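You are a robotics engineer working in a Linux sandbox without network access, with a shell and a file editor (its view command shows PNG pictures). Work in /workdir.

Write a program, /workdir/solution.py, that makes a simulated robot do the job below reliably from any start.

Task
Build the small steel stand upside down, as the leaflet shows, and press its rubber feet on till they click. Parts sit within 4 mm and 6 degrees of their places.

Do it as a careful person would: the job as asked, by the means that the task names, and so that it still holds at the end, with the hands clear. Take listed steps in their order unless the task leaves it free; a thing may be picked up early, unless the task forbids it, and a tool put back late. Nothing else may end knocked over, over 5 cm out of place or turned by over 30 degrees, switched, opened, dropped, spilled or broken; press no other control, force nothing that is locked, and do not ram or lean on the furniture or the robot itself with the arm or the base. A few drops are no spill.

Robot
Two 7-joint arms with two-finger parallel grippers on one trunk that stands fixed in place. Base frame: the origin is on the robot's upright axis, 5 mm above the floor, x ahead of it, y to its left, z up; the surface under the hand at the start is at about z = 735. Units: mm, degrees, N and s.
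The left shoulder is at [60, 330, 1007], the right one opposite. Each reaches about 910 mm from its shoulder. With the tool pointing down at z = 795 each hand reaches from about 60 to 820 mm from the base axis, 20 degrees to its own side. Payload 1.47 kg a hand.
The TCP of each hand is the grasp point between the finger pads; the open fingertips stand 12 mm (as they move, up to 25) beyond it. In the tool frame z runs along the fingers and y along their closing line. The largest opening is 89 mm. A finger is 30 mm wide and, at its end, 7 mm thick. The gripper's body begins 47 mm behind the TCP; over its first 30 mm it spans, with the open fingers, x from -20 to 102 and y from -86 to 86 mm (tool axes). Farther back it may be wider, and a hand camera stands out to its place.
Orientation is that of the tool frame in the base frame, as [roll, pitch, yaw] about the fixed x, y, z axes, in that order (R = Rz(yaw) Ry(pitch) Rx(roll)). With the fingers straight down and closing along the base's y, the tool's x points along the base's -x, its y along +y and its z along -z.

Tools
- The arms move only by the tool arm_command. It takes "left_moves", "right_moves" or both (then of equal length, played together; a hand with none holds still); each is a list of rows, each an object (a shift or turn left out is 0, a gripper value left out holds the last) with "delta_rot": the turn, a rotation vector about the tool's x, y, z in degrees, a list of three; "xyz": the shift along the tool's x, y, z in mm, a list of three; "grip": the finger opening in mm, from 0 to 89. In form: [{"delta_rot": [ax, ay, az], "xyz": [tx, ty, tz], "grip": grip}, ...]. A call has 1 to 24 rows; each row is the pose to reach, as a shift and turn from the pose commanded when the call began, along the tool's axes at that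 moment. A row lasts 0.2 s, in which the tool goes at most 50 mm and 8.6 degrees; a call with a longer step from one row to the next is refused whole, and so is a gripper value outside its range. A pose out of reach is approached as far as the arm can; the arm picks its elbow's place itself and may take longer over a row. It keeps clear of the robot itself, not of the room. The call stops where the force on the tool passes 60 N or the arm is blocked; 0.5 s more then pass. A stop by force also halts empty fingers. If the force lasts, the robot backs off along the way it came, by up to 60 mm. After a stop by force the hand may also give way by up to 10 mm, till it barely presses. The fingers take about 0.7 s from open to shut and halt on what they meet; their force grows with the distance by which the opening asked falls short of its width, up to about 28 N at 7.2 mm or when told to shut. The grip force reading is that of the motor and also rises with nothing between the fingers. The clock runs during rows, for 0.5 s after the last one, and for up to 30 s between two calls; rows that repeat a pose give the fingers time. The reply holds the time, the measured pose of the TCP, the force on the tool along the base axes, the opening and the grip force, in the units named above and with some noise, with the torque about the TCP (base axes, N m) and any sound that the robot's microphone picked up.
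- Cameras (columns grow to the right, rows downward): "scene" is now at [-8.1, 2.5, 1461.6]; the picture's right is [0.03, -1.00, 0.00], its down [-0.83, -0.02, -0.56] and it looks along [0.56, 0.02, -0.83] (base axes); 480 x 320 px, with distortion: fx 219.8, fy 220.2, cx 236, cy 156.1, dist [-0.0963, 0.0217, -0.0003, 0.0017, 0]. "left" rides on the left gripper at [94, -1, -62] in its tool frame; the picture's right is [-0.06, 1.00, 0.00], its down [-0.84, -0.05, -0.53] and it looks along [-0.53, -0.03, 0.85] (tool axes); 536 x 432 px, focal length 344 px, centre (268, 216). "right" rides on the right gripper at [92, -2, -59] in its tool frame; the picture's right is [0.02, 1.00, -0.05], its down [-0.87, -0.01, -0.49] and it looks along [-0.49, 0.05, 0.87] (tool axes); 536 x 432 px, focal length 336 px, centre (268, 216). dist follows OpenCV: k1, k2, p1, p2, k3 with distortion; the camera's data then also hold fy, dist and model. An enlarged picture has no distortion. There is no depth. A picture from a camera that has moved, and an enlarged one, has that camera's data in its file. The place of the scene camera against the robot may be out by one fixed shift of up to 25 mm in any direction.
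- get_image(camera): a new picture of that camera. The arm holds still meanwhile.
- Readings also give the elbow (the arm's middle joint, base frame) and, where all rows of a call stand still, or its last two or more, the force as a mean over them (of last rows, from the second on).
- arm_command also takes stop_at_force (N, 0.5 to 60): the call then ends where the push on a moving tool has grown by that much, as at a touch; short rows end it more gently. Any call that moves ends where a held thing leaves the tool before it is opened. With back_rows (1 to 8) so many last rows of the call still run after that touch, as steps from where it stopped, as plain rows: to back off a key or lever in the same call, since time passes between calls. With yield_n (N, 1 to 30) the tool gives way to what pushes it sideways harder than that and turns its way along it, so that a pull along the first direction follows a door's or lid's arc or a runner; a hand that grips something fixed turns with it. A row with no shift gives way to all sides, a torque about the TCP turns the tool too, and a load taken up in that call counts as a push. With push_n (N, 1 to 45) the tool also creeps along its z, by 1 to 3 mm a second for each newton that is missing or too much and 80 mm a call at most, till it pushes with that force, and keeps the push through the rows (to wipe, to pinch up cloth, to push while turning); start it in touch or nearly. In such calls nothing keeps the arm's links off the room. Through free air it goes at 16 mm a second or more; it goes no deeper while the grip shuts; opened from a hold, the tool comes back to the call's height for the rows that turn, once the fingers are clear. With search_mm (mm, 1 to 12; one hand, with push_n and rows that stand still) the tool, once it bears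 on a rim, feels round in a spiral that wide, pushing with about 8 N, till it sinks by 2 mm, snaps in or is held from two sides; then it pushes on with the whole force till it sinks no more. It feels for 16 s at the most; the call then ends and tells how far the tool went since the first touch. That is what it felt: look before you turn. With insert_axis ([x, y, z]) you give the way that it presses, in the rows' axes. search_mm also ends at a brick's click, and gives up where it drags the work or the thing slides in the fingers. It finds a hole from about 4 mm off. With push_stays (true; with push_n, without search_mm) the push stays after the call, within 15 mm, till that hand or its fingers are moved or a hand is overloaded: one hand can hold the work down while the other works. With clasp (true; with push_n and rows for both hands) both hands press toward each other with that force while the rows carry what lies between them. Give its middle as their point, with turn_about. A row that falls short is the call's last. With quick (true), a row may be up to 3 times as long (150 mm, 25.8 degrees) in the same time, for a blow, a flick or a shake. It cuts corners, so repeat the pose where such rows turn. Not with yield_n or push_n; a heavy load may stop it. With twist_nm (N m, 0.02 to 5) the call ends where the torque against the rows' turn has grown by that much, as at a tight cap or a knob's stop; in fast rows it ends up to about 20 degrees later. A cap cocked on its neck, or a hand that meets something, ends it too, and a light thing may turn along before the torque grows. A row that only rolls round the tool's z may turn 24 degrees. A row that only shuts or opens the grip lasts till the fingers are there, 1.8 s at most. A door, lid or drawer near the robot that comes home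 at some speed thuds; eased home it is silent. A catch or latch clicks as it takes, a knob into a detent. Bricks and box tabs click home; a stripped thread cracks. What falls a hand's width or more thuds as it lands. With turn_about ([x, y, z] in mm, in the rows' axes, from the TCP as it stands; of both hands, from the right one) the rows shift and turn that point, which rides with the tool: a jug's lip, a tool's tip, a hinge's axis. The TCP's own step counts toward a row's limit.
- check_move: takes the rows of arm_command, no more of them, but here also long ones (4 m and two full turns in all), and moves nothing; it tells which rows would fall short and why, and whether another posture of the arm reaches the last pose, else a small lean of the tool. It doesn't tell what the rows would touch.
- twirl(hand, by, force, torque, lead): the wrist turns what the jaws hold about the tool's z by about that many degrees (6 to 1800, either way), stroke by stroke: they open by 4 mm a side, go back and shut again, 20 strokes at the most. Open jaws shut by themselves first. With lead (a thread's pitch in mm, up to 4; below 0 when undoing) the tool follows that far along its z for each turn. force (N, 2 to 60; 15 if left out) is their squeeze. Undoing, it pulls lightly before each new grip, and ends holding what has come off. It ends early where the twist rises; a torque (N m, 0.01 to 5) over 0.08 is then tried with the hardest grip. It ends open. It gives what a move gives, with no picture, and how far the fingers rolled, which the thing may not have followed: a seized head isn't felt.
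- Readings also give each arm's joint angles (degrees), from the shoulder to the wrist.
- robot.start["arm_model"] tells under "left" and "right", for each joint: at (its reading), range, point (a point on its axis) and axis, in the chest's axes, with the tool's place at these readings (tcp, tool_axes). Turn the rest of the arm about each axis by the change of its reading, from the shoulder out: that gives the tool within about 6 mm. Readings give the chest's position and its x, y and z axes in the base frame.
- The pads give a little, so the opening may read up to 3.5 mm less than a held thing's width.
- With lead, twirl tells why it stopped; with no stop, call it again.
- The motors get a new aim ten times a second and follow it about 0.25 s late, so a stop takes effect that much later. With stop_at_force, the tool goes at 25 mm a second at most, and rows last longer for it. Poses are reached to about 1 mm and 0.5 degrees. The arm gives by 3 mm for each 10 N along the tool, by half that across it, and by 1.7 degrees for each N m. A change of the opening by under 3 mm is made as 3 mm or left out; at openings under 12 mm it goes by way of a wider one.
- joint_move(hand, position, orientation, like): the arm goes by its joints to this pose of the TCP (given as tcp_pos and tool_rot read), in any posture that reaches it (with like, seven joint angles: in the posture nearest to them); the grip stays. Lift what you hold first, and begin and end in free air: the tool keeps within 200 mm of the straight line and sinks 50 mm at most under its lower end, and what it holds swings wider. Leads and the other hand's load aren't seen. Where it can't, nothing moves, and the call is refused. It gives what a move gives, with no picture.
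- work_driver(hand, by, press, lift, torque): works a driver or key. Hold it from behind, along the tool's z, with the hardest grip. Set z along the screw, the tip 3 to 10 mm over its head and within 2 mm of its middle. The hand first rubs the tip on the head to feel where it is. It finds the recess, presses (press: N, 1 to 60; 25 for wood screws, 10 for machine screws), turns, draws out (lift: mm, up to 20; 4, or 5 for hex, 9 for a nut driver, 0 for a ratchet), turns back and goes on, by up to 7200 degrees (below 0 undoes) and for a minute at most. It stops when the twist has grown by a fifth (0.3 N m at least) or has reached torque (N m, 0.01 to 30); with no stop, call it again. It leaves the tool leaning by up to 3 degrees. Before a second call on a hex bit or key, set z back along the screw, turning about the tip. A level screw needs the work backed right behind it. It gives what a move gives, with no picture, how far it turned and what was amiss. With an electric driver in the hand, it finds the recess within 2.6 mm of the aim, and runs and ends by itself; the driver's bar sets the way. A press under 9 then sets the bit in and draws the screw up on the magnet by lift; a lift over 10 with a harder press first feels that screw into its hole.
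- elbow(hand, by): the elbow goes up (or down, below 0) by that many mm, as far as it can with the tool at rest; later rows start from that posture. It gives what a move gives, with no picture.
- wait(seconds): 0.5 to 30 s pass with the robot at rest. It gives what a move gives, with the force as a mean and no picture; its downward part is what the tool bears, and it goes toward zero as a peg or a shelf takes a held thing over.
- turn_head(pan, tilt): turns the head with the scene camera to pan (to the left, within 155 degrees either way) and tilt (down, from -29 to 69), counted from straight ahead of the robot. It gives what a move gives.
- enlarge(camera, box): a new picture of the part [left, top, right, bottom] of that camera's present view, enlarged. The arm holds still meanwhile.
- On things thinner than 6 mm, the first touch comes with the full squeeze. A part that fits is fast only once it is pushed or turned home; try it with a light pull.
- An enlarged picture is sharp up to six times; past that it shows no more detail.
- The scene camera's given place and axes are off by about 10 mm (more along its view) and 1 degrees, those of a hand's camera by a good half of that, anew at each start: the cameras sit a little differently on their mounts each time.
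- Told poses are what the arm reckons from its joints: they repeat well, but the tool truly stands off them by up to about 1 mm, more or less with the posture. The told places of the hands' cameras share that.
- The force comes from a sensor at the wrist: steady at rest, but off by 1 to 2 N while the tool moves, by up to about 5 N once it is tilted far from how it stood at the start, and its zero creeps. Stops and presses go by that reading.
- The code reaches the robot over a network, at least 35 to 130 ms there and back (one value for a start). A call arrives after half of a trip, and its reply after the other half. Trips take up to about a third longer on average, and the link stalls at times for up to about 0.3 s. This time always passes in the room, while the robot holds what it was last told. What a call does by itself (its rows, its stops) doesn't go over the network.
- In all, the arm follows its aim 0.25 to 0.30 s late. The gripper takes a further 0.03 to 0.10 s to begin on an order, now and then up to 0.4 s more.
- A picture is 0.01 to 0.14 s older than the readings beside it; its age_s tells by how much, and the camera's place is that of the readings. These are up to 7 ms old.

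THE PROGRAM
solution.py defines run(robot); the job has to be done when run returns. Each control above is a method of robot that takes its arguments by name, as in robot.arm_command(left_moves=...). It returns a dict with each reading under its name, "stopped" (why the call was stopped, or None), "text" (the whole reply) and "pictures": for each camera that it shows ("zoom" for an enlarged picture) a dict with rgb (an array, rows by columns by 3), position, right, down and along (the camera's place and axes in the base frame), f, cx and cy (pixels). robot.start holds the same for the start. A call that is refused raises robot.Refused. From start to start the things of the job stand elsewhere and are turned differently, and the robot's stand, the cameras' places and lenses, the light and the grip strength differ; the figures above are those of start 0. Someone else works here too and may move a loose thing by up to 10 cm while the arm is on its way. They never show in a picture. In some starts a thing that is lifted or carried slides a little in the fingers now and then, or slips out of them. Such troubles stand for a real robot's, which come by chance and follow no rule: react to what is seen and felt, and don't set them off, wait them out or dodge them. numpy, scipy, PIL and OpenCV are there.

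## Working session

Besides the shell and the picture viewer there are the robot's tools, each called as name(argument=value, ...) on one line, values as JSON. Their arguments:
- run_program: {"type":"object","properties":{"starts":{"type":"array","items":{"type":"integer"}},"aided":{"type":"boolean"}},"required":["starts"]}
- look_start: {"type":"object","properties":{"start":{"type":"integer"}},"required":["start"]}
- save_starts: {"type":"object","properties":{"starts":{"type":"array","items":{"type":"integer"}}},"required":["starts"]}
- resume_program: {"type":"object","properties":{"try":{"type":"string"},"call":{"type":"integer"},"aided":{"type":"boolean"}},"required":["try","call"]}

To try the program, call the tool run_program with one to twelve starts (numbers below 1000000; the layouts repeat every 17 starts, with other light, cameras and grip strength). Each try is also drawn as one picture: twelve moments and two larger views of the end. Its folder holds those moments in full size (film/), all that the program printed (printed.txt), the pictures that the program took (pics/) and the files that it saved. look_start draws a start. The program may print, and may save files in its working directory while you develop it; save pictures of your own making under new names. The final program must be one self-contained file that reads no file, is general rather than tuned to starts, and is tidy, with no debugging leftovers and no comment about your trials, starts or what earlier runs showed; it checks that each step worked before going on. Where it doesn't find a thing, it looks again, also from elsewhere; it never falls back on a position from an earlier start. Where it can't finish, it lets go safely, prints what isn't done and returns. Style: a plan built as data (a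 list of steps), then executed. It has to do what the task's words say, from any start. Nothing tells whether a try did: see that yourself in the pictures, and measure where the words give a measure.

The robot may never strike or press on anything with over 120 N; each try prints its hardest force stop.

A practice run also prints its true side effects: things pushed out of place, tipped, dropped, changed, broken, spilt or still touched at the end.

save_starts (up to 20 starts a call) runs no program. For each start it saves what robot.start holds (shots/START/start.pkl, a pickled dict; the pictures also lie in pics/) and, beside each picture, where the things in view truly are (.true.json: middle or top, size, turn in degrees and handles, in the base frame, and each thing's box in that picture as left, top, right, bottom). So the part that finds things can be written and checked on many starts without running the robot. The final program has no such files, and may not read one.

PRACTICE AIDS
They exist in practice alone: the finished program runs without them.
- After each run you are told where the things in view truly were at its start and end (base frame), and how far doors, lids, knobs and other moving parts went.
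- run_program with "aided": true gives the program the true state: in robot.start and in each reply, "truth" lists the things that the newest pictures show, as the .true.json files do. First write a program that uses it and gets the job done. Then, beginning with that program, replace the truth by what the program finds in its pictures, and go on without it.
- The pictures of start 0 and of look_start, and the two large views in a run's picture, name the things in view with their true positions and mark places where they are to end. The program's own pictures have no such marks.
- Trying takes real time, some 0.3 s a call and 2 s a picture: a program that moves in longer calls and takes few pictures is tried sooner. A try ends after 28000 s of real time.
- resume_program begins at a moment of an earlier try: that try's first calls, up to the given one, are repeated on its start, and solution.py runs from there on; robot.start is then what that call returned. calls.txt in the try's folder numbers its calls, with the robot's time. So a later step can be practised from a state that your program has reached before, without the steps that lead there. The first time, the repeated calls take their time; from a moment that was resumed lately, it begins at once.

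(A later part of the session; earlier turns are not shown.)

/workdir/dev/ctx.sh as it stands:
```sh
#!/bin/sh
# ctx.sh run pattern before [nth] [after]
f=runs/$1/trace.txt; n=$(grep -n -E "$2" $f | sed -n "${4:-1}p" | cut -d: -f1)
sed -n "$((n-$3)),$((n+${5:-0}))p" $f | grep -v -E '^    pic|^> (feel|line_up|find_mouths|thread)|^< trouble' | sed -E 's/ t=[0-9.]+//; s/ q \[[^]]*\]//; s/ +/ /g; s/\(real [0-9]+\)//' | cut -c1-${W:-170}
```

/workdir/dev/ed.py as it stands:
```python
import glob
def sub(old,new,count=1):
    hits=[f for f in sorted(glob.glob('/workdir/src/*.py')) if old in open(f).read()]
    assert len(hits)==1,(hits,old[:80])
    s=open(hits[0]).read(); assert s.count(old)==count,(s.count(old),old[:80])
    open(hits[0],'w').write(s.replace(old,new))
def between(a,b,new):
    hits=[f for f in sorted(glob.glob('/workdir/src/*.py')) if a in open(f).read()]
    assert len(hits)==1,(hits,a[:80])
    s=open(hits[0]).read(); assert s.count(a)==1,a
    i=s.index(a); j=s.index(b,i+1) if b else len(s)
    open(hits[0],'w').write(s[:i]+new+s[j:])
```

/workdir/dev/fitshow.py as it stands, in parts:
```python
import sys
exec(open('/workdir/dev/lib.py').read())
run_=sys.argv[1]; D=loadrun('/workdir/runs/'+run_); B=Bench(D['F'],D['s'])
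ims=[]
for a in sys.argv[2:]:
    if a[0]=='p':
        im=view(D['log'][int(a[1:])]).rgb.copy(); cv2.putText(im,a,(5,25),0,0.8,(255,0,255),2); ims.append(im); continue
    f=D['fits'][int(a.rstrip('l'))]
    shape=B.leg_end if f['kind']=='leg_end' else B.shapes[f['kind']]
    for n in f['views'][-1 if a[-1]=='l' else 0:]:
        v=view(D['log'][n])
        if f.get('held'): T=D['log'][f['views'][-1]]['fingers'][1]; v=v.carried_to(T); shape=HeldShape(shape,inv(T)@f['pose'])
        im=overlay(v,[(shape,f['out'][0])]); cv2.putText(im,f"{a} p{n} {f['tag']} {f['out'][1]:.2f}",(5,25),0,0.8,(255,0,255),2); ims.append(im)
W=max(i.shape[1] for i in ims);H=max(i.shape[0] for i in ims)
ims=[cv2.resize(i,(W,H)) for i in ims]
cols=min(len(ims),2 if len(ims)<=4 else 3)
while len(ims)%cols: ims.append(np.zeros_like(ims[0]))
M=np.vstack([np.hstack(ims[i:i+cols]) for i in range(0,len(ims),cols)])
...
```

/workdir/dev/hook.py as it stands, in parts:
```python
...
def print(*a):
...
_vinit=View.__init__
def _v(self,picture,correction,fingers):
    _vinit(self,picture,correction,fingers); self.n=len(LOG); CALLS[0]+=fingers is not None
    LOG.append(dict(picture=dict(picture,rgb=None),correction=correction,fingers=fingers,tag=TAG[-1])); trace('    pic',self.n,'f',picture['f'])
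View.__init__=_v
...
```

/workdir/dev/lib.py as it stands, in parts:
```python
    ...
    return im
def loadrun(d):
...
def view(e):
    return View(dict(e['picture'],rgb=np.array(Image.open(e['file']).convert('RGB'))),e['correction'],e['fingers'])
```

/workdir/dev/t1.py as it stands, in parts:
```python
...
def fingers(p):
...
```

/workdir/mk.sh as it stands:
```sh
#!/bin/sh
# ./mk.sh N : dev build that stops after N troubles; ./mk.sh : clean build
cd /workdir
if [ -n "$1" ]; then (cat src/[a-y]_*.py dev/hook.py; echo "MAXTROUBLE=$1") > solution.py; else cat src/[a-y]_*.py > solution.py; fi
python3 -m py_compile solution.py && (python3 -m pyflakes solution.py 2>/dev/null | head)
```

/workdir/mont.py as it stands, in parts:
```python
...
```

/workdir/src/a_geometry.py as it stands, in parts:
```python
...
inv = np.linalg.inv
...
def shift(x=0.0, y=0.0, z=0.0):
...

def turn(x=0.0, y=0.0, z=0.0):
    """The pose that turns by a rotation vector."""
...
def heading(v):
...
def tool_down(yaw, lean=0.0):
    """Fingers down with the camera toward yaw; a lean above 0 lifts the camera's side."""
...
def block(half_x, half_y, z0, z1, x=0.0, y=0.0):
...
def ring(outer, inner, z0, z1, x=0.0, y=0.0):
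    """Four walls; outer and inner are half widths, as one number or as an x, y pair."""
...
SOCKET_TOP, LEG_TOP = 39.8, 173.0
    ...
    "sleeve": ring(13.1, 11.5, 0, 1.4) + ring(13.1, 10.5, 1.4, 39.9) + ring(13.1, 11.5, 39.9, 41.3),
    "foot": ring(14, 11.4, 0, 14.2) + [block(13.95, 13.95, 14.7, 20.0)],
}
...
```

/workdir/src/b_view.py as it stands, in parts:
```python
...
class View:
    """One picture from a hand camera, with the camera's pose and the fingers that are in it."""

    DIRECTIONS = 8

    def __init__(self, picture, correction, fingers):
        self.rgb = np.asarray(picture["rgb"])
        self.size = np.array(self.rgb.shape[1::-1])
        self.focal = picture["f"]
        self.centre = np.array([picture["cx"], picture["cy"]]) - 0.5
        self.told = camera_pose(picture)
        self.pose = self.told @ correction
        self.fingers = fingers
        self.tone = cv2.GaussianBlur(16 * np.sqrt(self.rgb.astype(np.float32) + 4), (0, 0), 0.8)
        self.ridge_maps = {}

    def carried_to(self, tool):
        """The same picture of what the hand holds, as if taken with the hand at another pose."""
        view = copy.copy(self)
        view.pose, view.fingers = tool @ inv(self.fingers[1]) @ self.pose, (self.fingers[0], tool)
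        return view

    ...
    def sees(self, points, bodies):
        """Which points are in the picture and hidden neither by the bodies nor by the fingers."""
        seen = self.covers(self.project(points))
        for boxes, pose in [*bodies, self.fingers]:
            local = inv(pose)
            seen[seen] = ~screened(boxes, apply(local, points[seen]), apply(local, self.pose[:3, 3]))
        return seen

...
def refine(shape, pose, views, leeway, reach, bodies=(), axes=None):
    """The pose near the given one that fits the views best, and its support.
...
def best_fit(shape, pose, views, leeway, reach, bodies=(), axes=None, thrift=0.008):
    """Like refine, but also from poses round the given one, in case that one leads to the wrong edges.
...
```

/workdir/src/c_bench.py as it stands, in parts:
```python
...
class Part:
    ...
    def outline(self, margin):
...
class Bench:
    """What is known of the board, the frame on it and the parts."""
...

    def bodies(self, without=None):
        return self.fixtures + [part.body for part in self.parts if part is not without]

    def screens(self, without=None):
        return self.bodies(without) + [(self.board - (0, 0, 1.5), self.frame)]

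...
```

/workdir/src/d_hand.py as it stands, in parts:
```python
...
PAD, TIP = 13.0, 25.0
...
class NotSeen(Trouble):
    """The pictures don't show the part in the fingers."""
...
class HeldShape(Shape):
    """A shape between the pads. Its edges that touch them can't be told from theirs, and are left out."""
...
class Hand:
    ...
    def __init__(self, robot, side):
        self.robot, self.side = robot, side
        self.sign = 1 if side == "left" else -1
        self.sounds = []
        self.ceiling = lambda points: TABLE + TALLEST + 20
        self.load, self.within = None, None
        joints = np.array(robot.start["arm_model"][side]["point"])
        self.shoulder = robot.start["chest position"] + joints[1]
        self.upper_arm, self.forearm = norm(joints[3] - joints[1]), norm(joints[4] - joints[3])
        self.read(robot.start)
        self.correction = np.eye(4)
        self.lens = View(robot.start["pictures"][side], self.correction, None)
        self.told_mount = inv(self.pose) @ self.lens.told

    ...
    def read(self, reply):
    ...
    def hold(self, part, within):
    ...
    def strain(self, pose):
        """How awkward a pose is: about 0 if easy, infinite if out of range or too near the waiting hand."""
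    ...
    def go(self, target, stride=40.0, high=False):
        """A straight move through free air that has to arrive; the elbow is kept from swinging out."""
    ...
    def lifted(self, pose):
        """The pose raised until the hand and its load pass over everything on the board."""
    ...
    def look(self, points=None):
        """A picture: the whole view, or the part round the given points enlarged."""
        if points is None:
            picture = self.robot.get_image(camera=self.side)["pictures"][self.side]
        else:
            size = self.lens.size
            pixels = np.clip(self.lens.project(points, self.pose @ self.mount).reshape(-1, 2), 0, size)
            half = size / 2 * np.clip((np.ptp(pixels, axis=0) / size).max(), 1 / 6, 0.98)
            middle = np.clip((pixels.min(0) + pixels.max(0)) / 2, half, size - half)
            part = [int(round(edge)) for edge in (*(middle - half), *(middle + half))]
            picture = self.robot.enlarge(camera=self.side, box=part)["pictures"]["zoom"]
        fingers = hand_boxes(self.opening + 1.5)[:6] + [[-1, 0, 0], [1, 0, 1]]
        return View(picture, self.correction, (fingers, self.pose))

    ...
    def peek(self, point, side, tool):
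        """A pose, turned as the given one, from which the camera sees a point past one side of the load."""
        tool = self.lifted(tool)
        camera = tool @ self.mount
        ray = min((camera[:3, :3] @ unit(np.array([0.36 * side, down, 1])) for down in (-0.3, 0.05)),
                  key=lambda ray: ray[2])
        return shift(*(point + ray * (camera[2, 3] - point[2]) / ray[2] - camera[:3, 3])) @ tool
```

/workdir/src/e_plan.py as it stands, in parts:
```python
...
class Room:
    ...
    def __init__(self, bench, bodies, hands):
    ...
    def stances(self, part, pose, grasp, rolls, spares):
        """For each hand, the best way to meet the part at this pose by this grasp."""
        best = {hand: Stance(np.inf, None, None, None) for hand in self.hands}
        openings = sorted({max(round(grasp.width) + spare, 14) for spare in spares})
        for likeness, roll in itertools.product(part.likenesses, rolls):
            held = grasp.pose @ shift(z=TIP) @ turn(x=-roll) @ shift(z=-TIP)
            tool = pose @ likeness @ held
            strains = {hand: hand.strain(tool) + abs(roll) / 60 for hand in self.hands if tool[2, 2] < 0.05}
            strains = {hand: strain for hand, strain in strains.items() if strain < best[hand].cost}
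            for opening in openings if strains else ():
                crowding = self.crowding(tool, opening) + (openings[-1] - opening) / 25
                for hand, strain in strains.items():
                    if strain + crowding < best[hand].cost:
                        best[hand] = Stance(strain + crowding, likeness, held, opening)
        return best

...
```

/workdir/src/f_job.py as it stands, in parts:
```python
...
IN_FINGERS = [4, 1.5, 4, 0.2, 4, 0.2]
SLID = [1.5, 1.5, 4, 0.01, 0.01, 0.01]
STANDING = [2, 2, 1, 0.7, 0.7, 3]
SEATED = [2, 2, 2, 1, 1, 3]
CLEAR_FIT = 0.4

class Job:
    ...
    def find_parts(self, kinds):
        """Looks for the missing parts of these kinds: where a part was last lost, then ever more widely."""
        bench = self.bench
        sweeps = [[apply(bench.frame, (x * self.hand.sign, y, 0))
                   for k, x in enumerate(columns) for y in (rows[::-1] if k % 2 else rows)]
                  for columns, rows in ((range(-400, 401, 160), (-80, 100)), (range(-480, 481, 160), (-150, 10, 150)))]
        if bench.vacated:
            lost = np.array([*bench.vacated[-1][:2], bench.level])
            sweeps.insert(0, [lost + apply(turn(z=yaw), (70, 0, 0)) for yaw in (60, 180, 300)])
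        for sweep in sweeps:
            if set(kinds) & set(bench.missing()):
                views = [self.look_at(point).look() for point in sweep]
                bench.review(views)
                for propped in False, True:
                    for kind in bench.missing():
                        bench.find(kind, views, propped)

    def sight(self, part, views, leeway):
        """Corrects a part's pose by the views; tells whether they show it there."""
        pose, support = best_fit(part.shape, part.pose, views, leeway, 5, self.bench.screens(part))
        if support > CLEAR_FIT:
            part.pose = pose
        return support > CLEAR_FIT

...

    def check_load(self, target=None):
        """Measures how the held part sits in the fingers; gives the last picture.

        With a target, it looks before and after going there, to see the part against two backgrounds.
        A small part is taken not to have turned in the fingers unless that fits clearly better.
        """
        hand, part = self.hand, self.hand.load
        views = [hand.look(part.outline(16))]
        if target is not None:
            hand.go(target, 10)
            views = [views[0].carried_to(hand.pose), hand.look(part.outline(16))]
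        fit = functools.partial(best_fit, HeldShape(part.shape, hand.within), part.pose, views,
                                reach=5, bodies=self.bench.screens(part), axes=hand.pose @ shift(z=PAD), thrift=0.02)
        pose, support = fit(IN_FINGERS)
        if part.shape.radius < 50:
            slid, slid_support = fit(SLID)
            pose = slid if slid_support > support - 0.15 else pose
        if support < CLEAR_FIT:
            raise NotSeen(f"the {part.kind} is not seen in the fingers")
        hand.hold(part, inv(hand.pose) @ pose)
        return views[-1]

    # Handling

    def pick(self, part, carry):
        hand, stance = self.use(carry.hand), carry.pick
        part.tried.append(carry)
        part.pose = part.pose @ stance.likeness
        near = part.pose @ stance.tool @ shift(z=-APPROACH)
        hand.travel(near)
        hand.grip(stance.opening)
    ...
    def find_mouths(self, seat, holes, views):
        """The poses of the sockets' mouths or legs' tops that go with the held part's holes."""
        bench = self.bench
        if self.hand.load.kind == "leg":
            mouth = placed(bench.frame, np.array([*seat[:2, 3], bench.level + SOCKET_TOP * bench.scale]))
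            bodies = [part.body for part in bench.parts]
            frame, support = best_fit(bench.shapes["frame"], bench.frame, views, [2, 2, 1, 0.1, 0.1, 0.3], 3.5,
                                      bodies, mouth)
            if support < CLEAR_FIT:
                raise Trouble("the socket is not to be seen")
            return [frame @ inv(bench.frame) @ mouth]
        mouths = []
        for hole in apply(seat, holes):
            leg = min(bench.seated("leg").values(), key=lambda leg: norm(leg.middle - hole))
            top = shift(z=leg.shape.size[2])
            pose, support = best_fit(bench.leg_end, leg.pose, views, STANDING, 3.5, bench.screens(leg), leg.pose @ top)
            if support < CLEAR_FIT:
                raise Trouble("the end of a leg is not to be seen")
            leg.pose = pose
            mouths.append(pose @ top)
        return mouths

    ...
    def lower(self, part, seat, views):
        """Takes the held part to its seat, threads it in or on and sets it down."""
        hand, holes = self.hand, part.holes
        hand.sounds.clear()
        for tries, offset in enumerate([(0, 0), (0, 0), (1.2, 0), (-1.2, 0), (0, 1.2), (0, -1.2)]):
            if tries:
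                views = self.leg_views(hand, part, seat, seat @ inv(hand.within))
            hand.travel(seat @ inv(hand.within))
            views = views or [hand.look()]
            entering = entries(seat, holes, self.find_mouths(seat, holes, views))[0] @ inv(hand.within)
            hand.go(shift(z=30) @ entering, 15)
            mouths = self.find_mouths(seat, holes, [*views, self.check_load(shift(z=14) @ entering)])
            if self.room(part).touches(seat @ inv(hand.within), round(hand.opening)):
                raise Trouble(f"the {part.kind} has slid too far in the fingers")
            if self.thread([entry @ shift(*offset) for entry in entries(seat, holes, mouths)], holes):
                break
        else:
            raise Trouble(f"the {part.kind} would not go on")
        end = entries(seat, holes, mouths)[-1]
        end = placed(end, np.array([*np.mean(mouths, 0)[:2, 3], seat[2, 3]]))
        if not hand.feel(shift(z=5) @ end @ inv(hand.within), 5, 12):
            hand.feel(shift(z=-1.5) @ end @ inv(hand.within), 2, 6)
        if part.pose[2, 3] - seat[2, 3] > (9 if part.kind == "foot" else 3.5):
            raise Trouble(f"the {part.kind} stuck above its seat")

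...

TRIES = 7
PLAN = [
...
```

View /tmp/m.png

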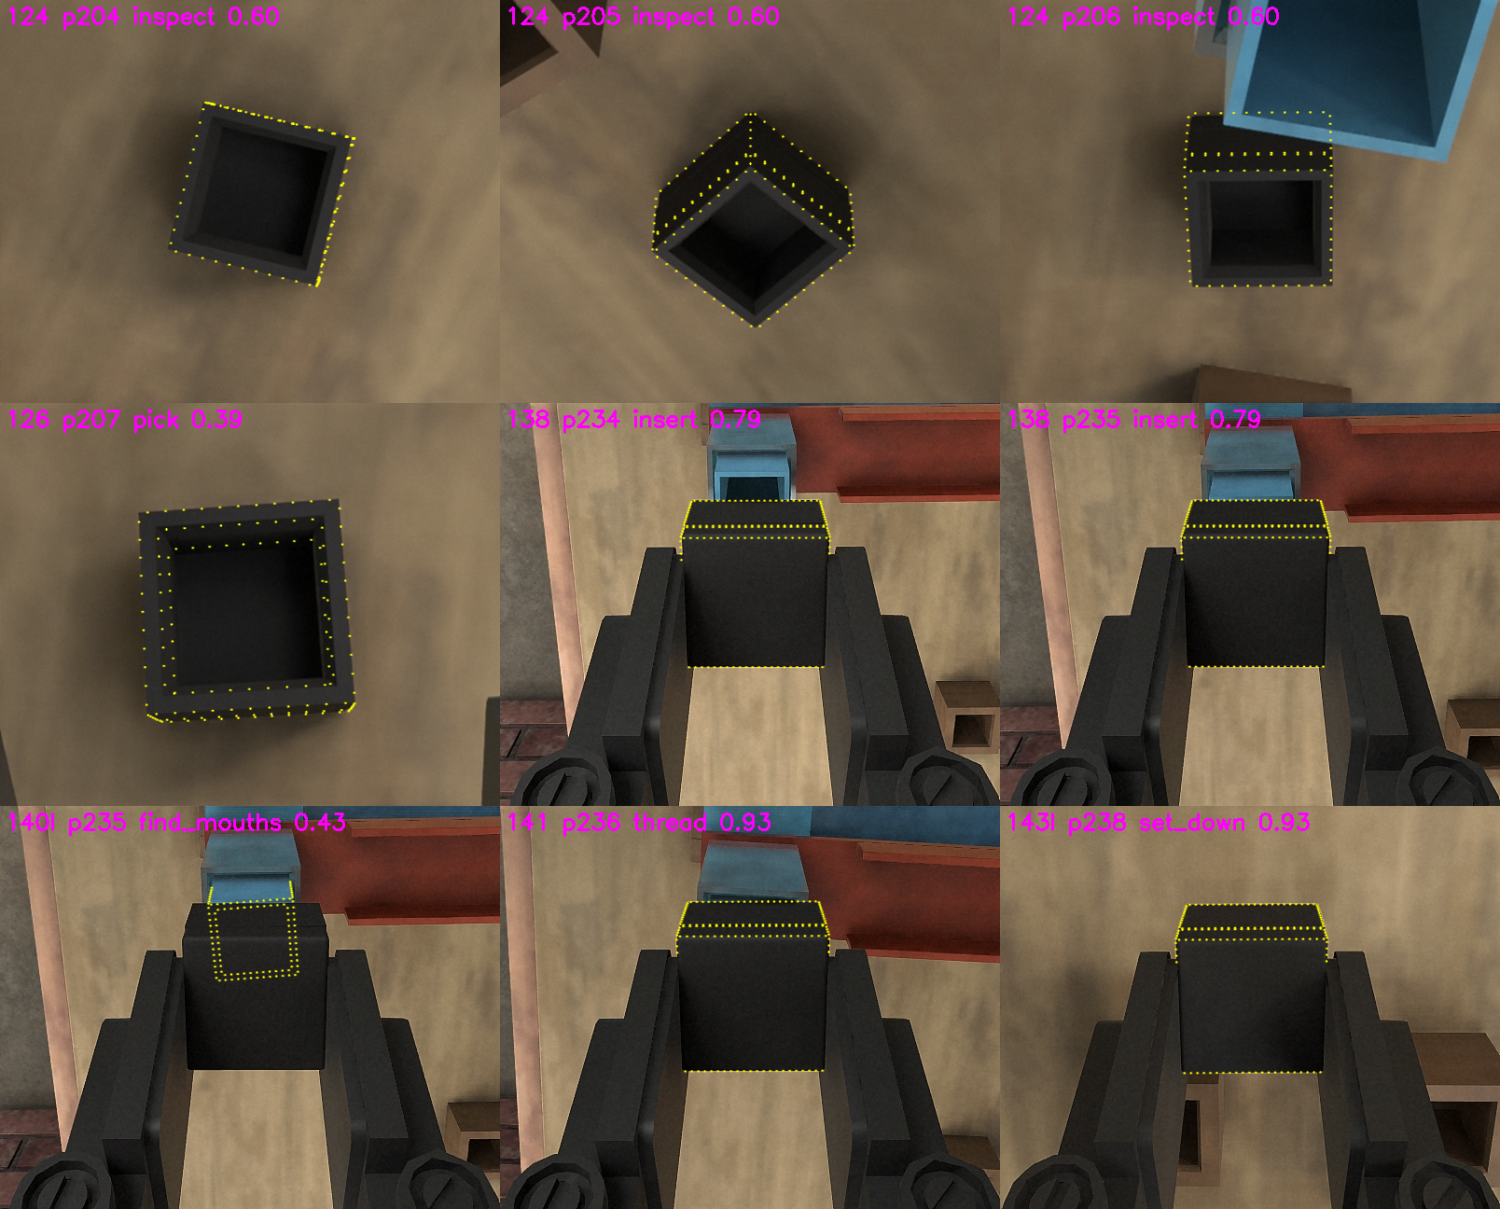

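```bash
cd /workdir; python3 dev/fitshow.py 018_start42 137 140; grep -h 'FIT.*leg_end' runs/018_start{35,37,42}/trace.txt | awk '{print $6}' | tr '\n' ' '
```

```text
(864, 1608, 3)
0.92 0.91 0.81 0.86 0.92 0.88 0.83 0.85 0.88 0.88 0.80 0.85 0.91 0.90 0.86 0.84 0.93 0.90 0.93 0.88 0.89 0.85 0.91 0.86 0.86 0.80 0.88 0.64 0.87 0.80 0.92 0.87 0.92 0.90 0.87 0.86 0.90 0.81 0.87 0.73 0.84 0.87 0.81 0.83 0.88 0.85 0.88 0.81 0.93 0.92 0.82 0.74 0.93 0.84 0.93 0.86 0.82 0.80 0.93 0.88 0.93 0.90 0.93 0.87 0.88 0.84 0.86 0.86 0.83 0.88 0.84 0.85 0.91 0.89 0.86 0.86 0.91 0.88 0.86 0.86 0.92 0.91 0.94 0.90 0.91 0.86 0.91 0.76 0.92 0.84 0.00 0.64 0.43 
```

View /tmp/m.png

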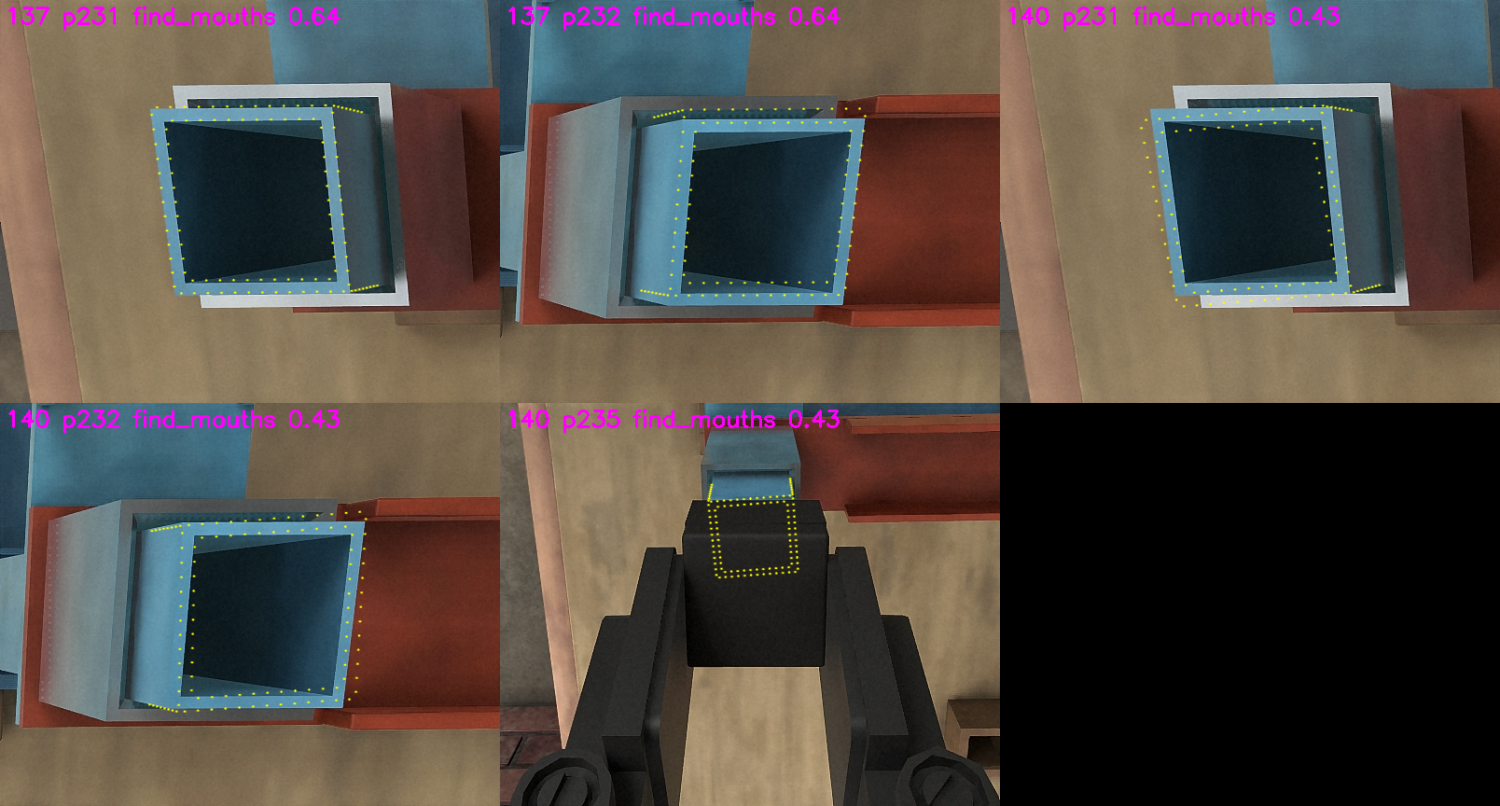

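```bash
cd /workdir; n=$(grep -n 'pic 231 ' runs/018_start42/trace.txt | cut -d: -f1); sed -n "$((n-3)),$((n+4))p" runs/018_start42/trace.txt | cut -c1-170; grep '^< find_frame' runs/018_start*/trace.txt | cut -c1-250; cd dev; cat > t11.py <<'E'
from lib import *
D=loadrun('../runs/018_start42');B=Bench(D['F'],D['s'])
f=D['fits'][137];V=[view(D['log'][n]) for n in (231,232,234,235)]
top=shift(z=B.shapes['leg'].size[2])
for vs in [0],[1],[0,1]:
    p,s=best_fit(B.leg_end,f['pose'],[V[k] for k in vs],STANDING,3.5,f['bodies'],f['axes']);print(vs,(p@top)[:3,3],heading(p[:,0]),s)
f=D['fits'][140]
for r in 1.8,3.5:
    p,s=refine(B.leg_end,f['pose'],[V[0],V[1],V[3]],STANDING,r,f['bodies'],f['axes']);print((p@top)[:3,3],heading(p[:,0]),s)
print(B.level+LEG_TOP*B.scale)
E
python3 t11.py
```

```text
< inspect [ 615.72 -172.3   756.02] [ 615.7 -172.3  746.5] z[-0. -0.  1.] yaw -12.4
    r #817 t=1283.8 [ 484.5 -207.3  985.9] tilt [14.5  0.1] yaw 76.4 q [ 29  -8 -19 124  13  62 -72] d415 ey-341 F [ 0.   1.  -0.5] o 39.2 
    r #818 t=1285.0 [ 474.9 -200.4  983.5] tilt [14.8 -0.2] yaw 89.4 q [ 30 -10 -18 126  13  61 -84] d405 ey-346 F [ 0.1  1.1 -0.8] o 39.2 
    pic 231 f 1476.5
    r #820 t=1286.5 [ 364.7 -199.6  983. ] tilt [15.2 -0.1] yaw 89.7 q [ 32 -33 -16 146   7  62 -74] d317 ey-405 F [ 0.1  1.  -0.7] o 39.2 
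    pic 232 f 1478.5
> pick foot cost 1.2 right w27 lean 15 [-12.   0.  32.] open 47/41 (real 1278)
    r #822 t=1288.3 [ 506.  -197.5  983.7] tilt [14.9 -1.7] yaw 82.8 q [ 33  -5 -22 122  14  60 -79] d425 ey-334 F [ 0.1  1.2 -0.4] o 39.2 
runs/018_start35/trace.txt:< find_frame [ 443.8 -103.9  760.7] z[-0.  0.  1.] yaw -89.0 s 0.9271 [ 4.85 -3.26 13.52][-0.2  -0.32  0.14] [ 0.15 -1.18 16.58][ 0.06 -0.21  0.23]
runs/018_start37/trace.txt:< find_frame [549.1 -34.  746.6] z[0. 0. 1.] yaw -86.4 s 0.9441 [-0.54 -1.32 13.39][ 0.36  0.09 -0.48] [10.03 -0.31 -1.11][ 0.27 -0.05  0.44]
runs/018_start41/trace.txt:< find_frame [406.4 -40.1 756. ] z[ 0. -0.  1.] yaw -89.3 s 0.9324 [ 7.04 -4.58 -0.76][-0.32  0.2  -0.83] [ 1.46  2.26 -7.2 ][ 0.56 -0.15 -0.58]
runs/018_start42/trace.txt:< find_frame [499.9 -25.6 746.2] z[ 0. -0.  1.] yaw -90.3 s 0.9534 [1.67 1.73 1.31][-0.08 -0.31  0.69] [ 6.39 -0.53 -3.65][-0.11 -0.38  0.19]
[0] [ 422.36 -131.27  913.75] -0.37667676948428935 0.75
[1] [ 417.22 -130.84  912.74] 1.2631345532992273 0.46808510638297873
[0, 1] [ 422.21 -131.07  913.52] -0.45695634994280326 0.6428571428571429
[ 423.32 -131.64  913.6 ] -0.7811773743382299 0.0
[ 423.07 -131.88  913.61] -0.38576674062192073 0.0
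911.1225863655966
```

```bash
cd /workdir/dev; cat > /tmp/p.py <<'E'
exec(open('/workdir/dev/ed.py').read())
sub('''    """One picture from a hand camera, with the camera's pose and the fingers that are in it."""''','''    """One picture from a hand camera, with the camera's pose, and the fingers and their load as they were."""''')
sub('''    def __init__(self, picture, correction, fingers):''','''    def __init__(self, picture, correction, fingers=None, load=()):''')
sub('''        self.fingers = fingers
''','''        self.fingers, self.load = fingers, load
''')
sub('''        view.pose, view.fingers = tool @ inv(self.fingers[1]) @ self.pose, (self.fingers[0], tool)
''','''        view.pose, view.fingers, view.load = tool @ inv(self.fingers[1]) @ self.pose, (self.fingers[0], tool), ()
''')
sub('''hidden neither by the bodies nor by the fingers."""''','''hidden neither by the bodies nor by the hand."""''')
sub('''in [*bodies, self.fingers]:''','''in [*bodies, self.fingers, *self.load]:''')
sub('''self.correction, None)''','''self.correction)''')
sub('''        return View(picture, self.correction, (fingers, self.pose))''','''        return View(picture, self.correction, (fingers, self.pose), [self.load.body] if self.load else [])''')
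sub('''    def bodies(self, without=None):
        return self.fixtures + [part.body for part in self.parts if part is not without]

    def screens(self, without=None):
        return self.bodies(without) +''','''    def bodies(self, *without):
        return self.fixtures + [part.body for part in self.parts if part not in without]

    def screens(self, *without):
        return self.bodies(*without) +''')
between('    def check_load(self, target=None):','    # Handling','''    def check_load(self, target=None):
        """Measures how the held part sits in the fingers; gives the pictures.

        With a target, it looks before and after going there, to see the part against two backgrounds.
        A small part is taken not to have turned in the fingers unless that fits clearly better.
        """
        hand, part = self.hand, self.hand.load
        views = [hand.look(part.outline(16))]
        if target is not None:
            hand.go(target, 10)
            views.append(hand.look(part.outline(16)))
        fit = functools.partial(
            best_fit, HeldShape(part.shape, hand.within), part.pose, [view.carried_to(hand.pose) for view in views],
            reach=5, bodies=self.bench.screens(part), axes=hand.pose @ shift(z=PAD), thrift=0.02)
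        pose, support = fit(IN_FINGERS)
        if part.shape.radius < 50:
            slid, slid_support = fit(SLID)
            pose = slid if slid_support > support - 0.15 else pose
        if support < CLEAR_FIT:
            raise NotSeen(f"the {part.kind} is not seen in the fingers")
        hand.hold(part, inv(hand.pose) @ pose)
        return views

''')
sub('''[*views, self.check_load(shift(z=14) @ entering)])''','''views + self.check_load(shift(z=14) @ entering))''')
sub('''        bench = self.bench
        if self.hand.load.kind == "leg":''','''        bench, load = self.bench, self.hand.load
        if load.kind == "leg":''')
sub('''bodies = [part.body for part in bench.parts]''','''bodies = [part.body for part in bench.parts if part is not load]''')
sub('''            pose, support = best_fit(bench.leg_end, leg.pose, views, STANDING, 3.5, bench.screens(leg), leg.pose @ top)''','''            pose, support = best_fit(bench.leg_end, leg.pose, views, STANDING, 3.5, bench.screens(leg, load),
                                     leg.pose @ top)''')
sub('''    "foot": ring(14, 11.4, 0, 14.2) + [block(13.95, 13.95, 14.7, 20.0)],''','''    "foot": ring(14, 11.4, 0, 14.2) + [block(13.5, 13.5, 14.2, 14.7), block(13.95, 13.95, 14.7, 20.0)],''')
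E
python3 /tmp/p.py
python3 - <<'E'
s=open('/workdir/dev/hook.py').read()
s=s.replace('def _v(self,picture,correction,fingers):\n    _vinit(self,picture,correction,fingers);','def _v(self,picture,correction,fingers=None,load=()):\n    _vinit(self,picture,correction,fingers,load);').replace('fingers=fingers,tag','fingers=fingers,load=load,tag')
open('/workdir/dev/hook.py','w').write(s)
s=open('/workdir/dev/lib.py').read()
s=s.replace("e['correction'],e['fingers'])","e['correction'],e['fingers'],e.get('load',()))")
open('/workdir/dev/lib.py','w').write(s)
E
cat > t11.py <<'E'
from lib import *
D=loadrun('../runs/018_start42');B=Bench(D['F'],D['s'])
f=D['fits'][137];V=[view(D['log'][n]) for n in (231,232,234,235)]
top=shift(z=B.shapes['leg'].size[2])
bod=[b for b in f['bodies'] if b[1][2,3]<930]
for vs in [0],[1],[0,1],[0,1,2]:
    p,s=best_fit(B.leg_end,f['pose'],[V[k] for k in vs],STANDING,3.5,bod,f['axes']);print(vs,(p@top)[:3,3],heading(p[:,0]),s)
for n in 121,125,126,130,136:
    f=D['fits'][n];print(n,f['out'][1],best_fit(B.shapes['foot'],f['pose'],[view(D['log'][k]) for k in f['views']],f['leeway'],5,f['bodies'])[1])
E
python3 t11.py
```

```text
[0] [ 422.4  -131.26  913.94] -0.4354707040978763 0.8571428571428571
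[1] [ 421.79 -132.1   914.22] -0.5467732215895467 0.6607142857142857
[0, 1] [ 422.13 -131.68  914.38] -0.5212706222967431 0.8173076923076923
[0, 1, 2] [ 421.95 -131.58  914.34] -0.5240270270724086 0.6842105263157895
121 0.5384615384615384 0.5867768595041323
125 0.5774058577405857 0.6009389671361502
126 0.3939393939393939 0.4583333333333333
130 0.3484848484848485 0.4583333333333333
136 0.7619047619047619 0.7619047619047619
```

```bash
cd /workdir; W=230 dev/ctx.sh 018_start41 '^!! fit long rail 1: the long rail did not' 9 1 5; cat > /tmp/p.py <<'E'
exec(open('/workdir/dev/ed.py').read())
sub('''        """A pose, turned as the given one, from which the camera sees a point past one side of the load."""
        tool = self.lifted(tool)
''','''        """A pose, turned about as the given one, from which the camera looks down past one side of the load."""
        lean = heading([-tool[2, 2], tool[2, 0]])
        tool = self.lifted(tool @ turn(y=np.clip(lean, -15, 60) - lean))
''')
sub('''            strains = {hand: hand.strain(tool) + abs(roll) / 60 for hand in self.hands if tool[2, 2] < 0.05}
''','''            odd = abs(roll) / 60 + 1.5 * (tool[2, 0] < -0.6) if tool[2, 2] < 0.05 else np.inf
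            strains = {hand: hand.strain(tool) + odd for hand in self.hands if np.isfinite(odd)}
''')
sub('''        if support > CLEAR_FIT:
            part.pose = pose
        return support > CLEAR_FIT''','''        seen = support > (FAINT_FIT if part.kind == "foot" else CLEAR_FIT)
        if seen:
            part.pose = pose
        return seen''')
sub('CLEAR_FIT = 0.4','CLEAR_FIT, FAINT_FIT = 0.4, 0.3')
sub('TRIES = 7','TRIES = 12')
E
python3 /tmp/p.py; cd dev; python3 - <<'E'
from lib import *
for l in -90,-30,0,75:
    t=tool_down(30,l);lean=heading([-t[2,2],t[2,0]]);t=t@turn(y=np.clip(lean,-15,60)-lean);print(l,lean,heading([-t[2,2],t[2,0]]))
E
grep -h -E 'FIT [0-9]+ pick' ../runs/01[678]_*/trace.txt | awk '$0~/sup 0.[0-5]/' | cut -c1-50
```

```text
 l #292 [463.9 192.4 783.6] tilt [ 0.1 -0.1] yaw -9.6 d351 ey333 F [-0.4 -0.4 -0.1] o 49.9 
< feel False [-0.02 0.17 0.41] [ 0.08 -0.12 -0.06]
 l #293 [463.9 192.5 783.7] tilt [ 0.1 -0.1] yaw -9.6 d351 ey333 F [-0.7 0.1 1.2] o 29.9 
 l #294 [463.4 192.5 802.3] tilt [ 0.1 -0.1] yaw -9.7 d352 ey329 F [-0.4 -0.4 -0.2] o 0.0 ['stopped in row 5 (left hand): the held thing left the tool; the commanded pose is now the ']
< feel True [ -0.5 0. -16.4] [-0. 0. -0.1]
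!! fit long rail 1: the long rail did not come up freely
> recover 
 l #295 [463.5 192.6 802.3] tilt [ 0.1 -0.1] yaw -9.6 d353 ey329 F [-0.4 -0.4 -0.3] o 0.0 
> forget long rail [444.53 195.85 781.19] 
 l #296 [463.5 192.6 802.3] tilt [ 0.1 -0.1] yaw -9.6 d353 ey329 F [-0.3 -0.4 -0.3] o 11.9 
 l #297 [463.4 192.3 987.4] tilt [ 0.1 -0.1] yaw -9.6 d417 ey297 F [-0.3 -0.2 -0.2] o 11.9 
-90 -89.99999999999999 -15.000000000000002
-30 -29.999999999999996 -15.000000000000002
0 0.0 0.0
75 75.0 60.00000000000001
  FIT 38 pick long rail sup 0.58 d [ 0.56  0.35 -0
  FIT 38 pick long rail sup 0.00 d [ 0. -0.  0.] [
  FIT 41 pick long rail sup 0.58 d [ 0.24 -0.26 -0
  FIT 46 pick long rail sup 0.08 d [-2.83  1.84 -0
  FIT 121 pick foot sup 0.54 d [-0.08  0.3  -0.46]
  FIT 126 pick foot sup 0.39 d [ 0.37 -0.66  0.27]
  FIT 130 pick foot sup 0.35 d [ 0.4  -0.54 -0.21]
```

```bash
cd /workdir; sed -i 's/np.clip(lean, -15, 60)/np.clip(lean, -30, 60)/' src/d_hand.py; ./mk.sh 12
```

```text
(no output)
```

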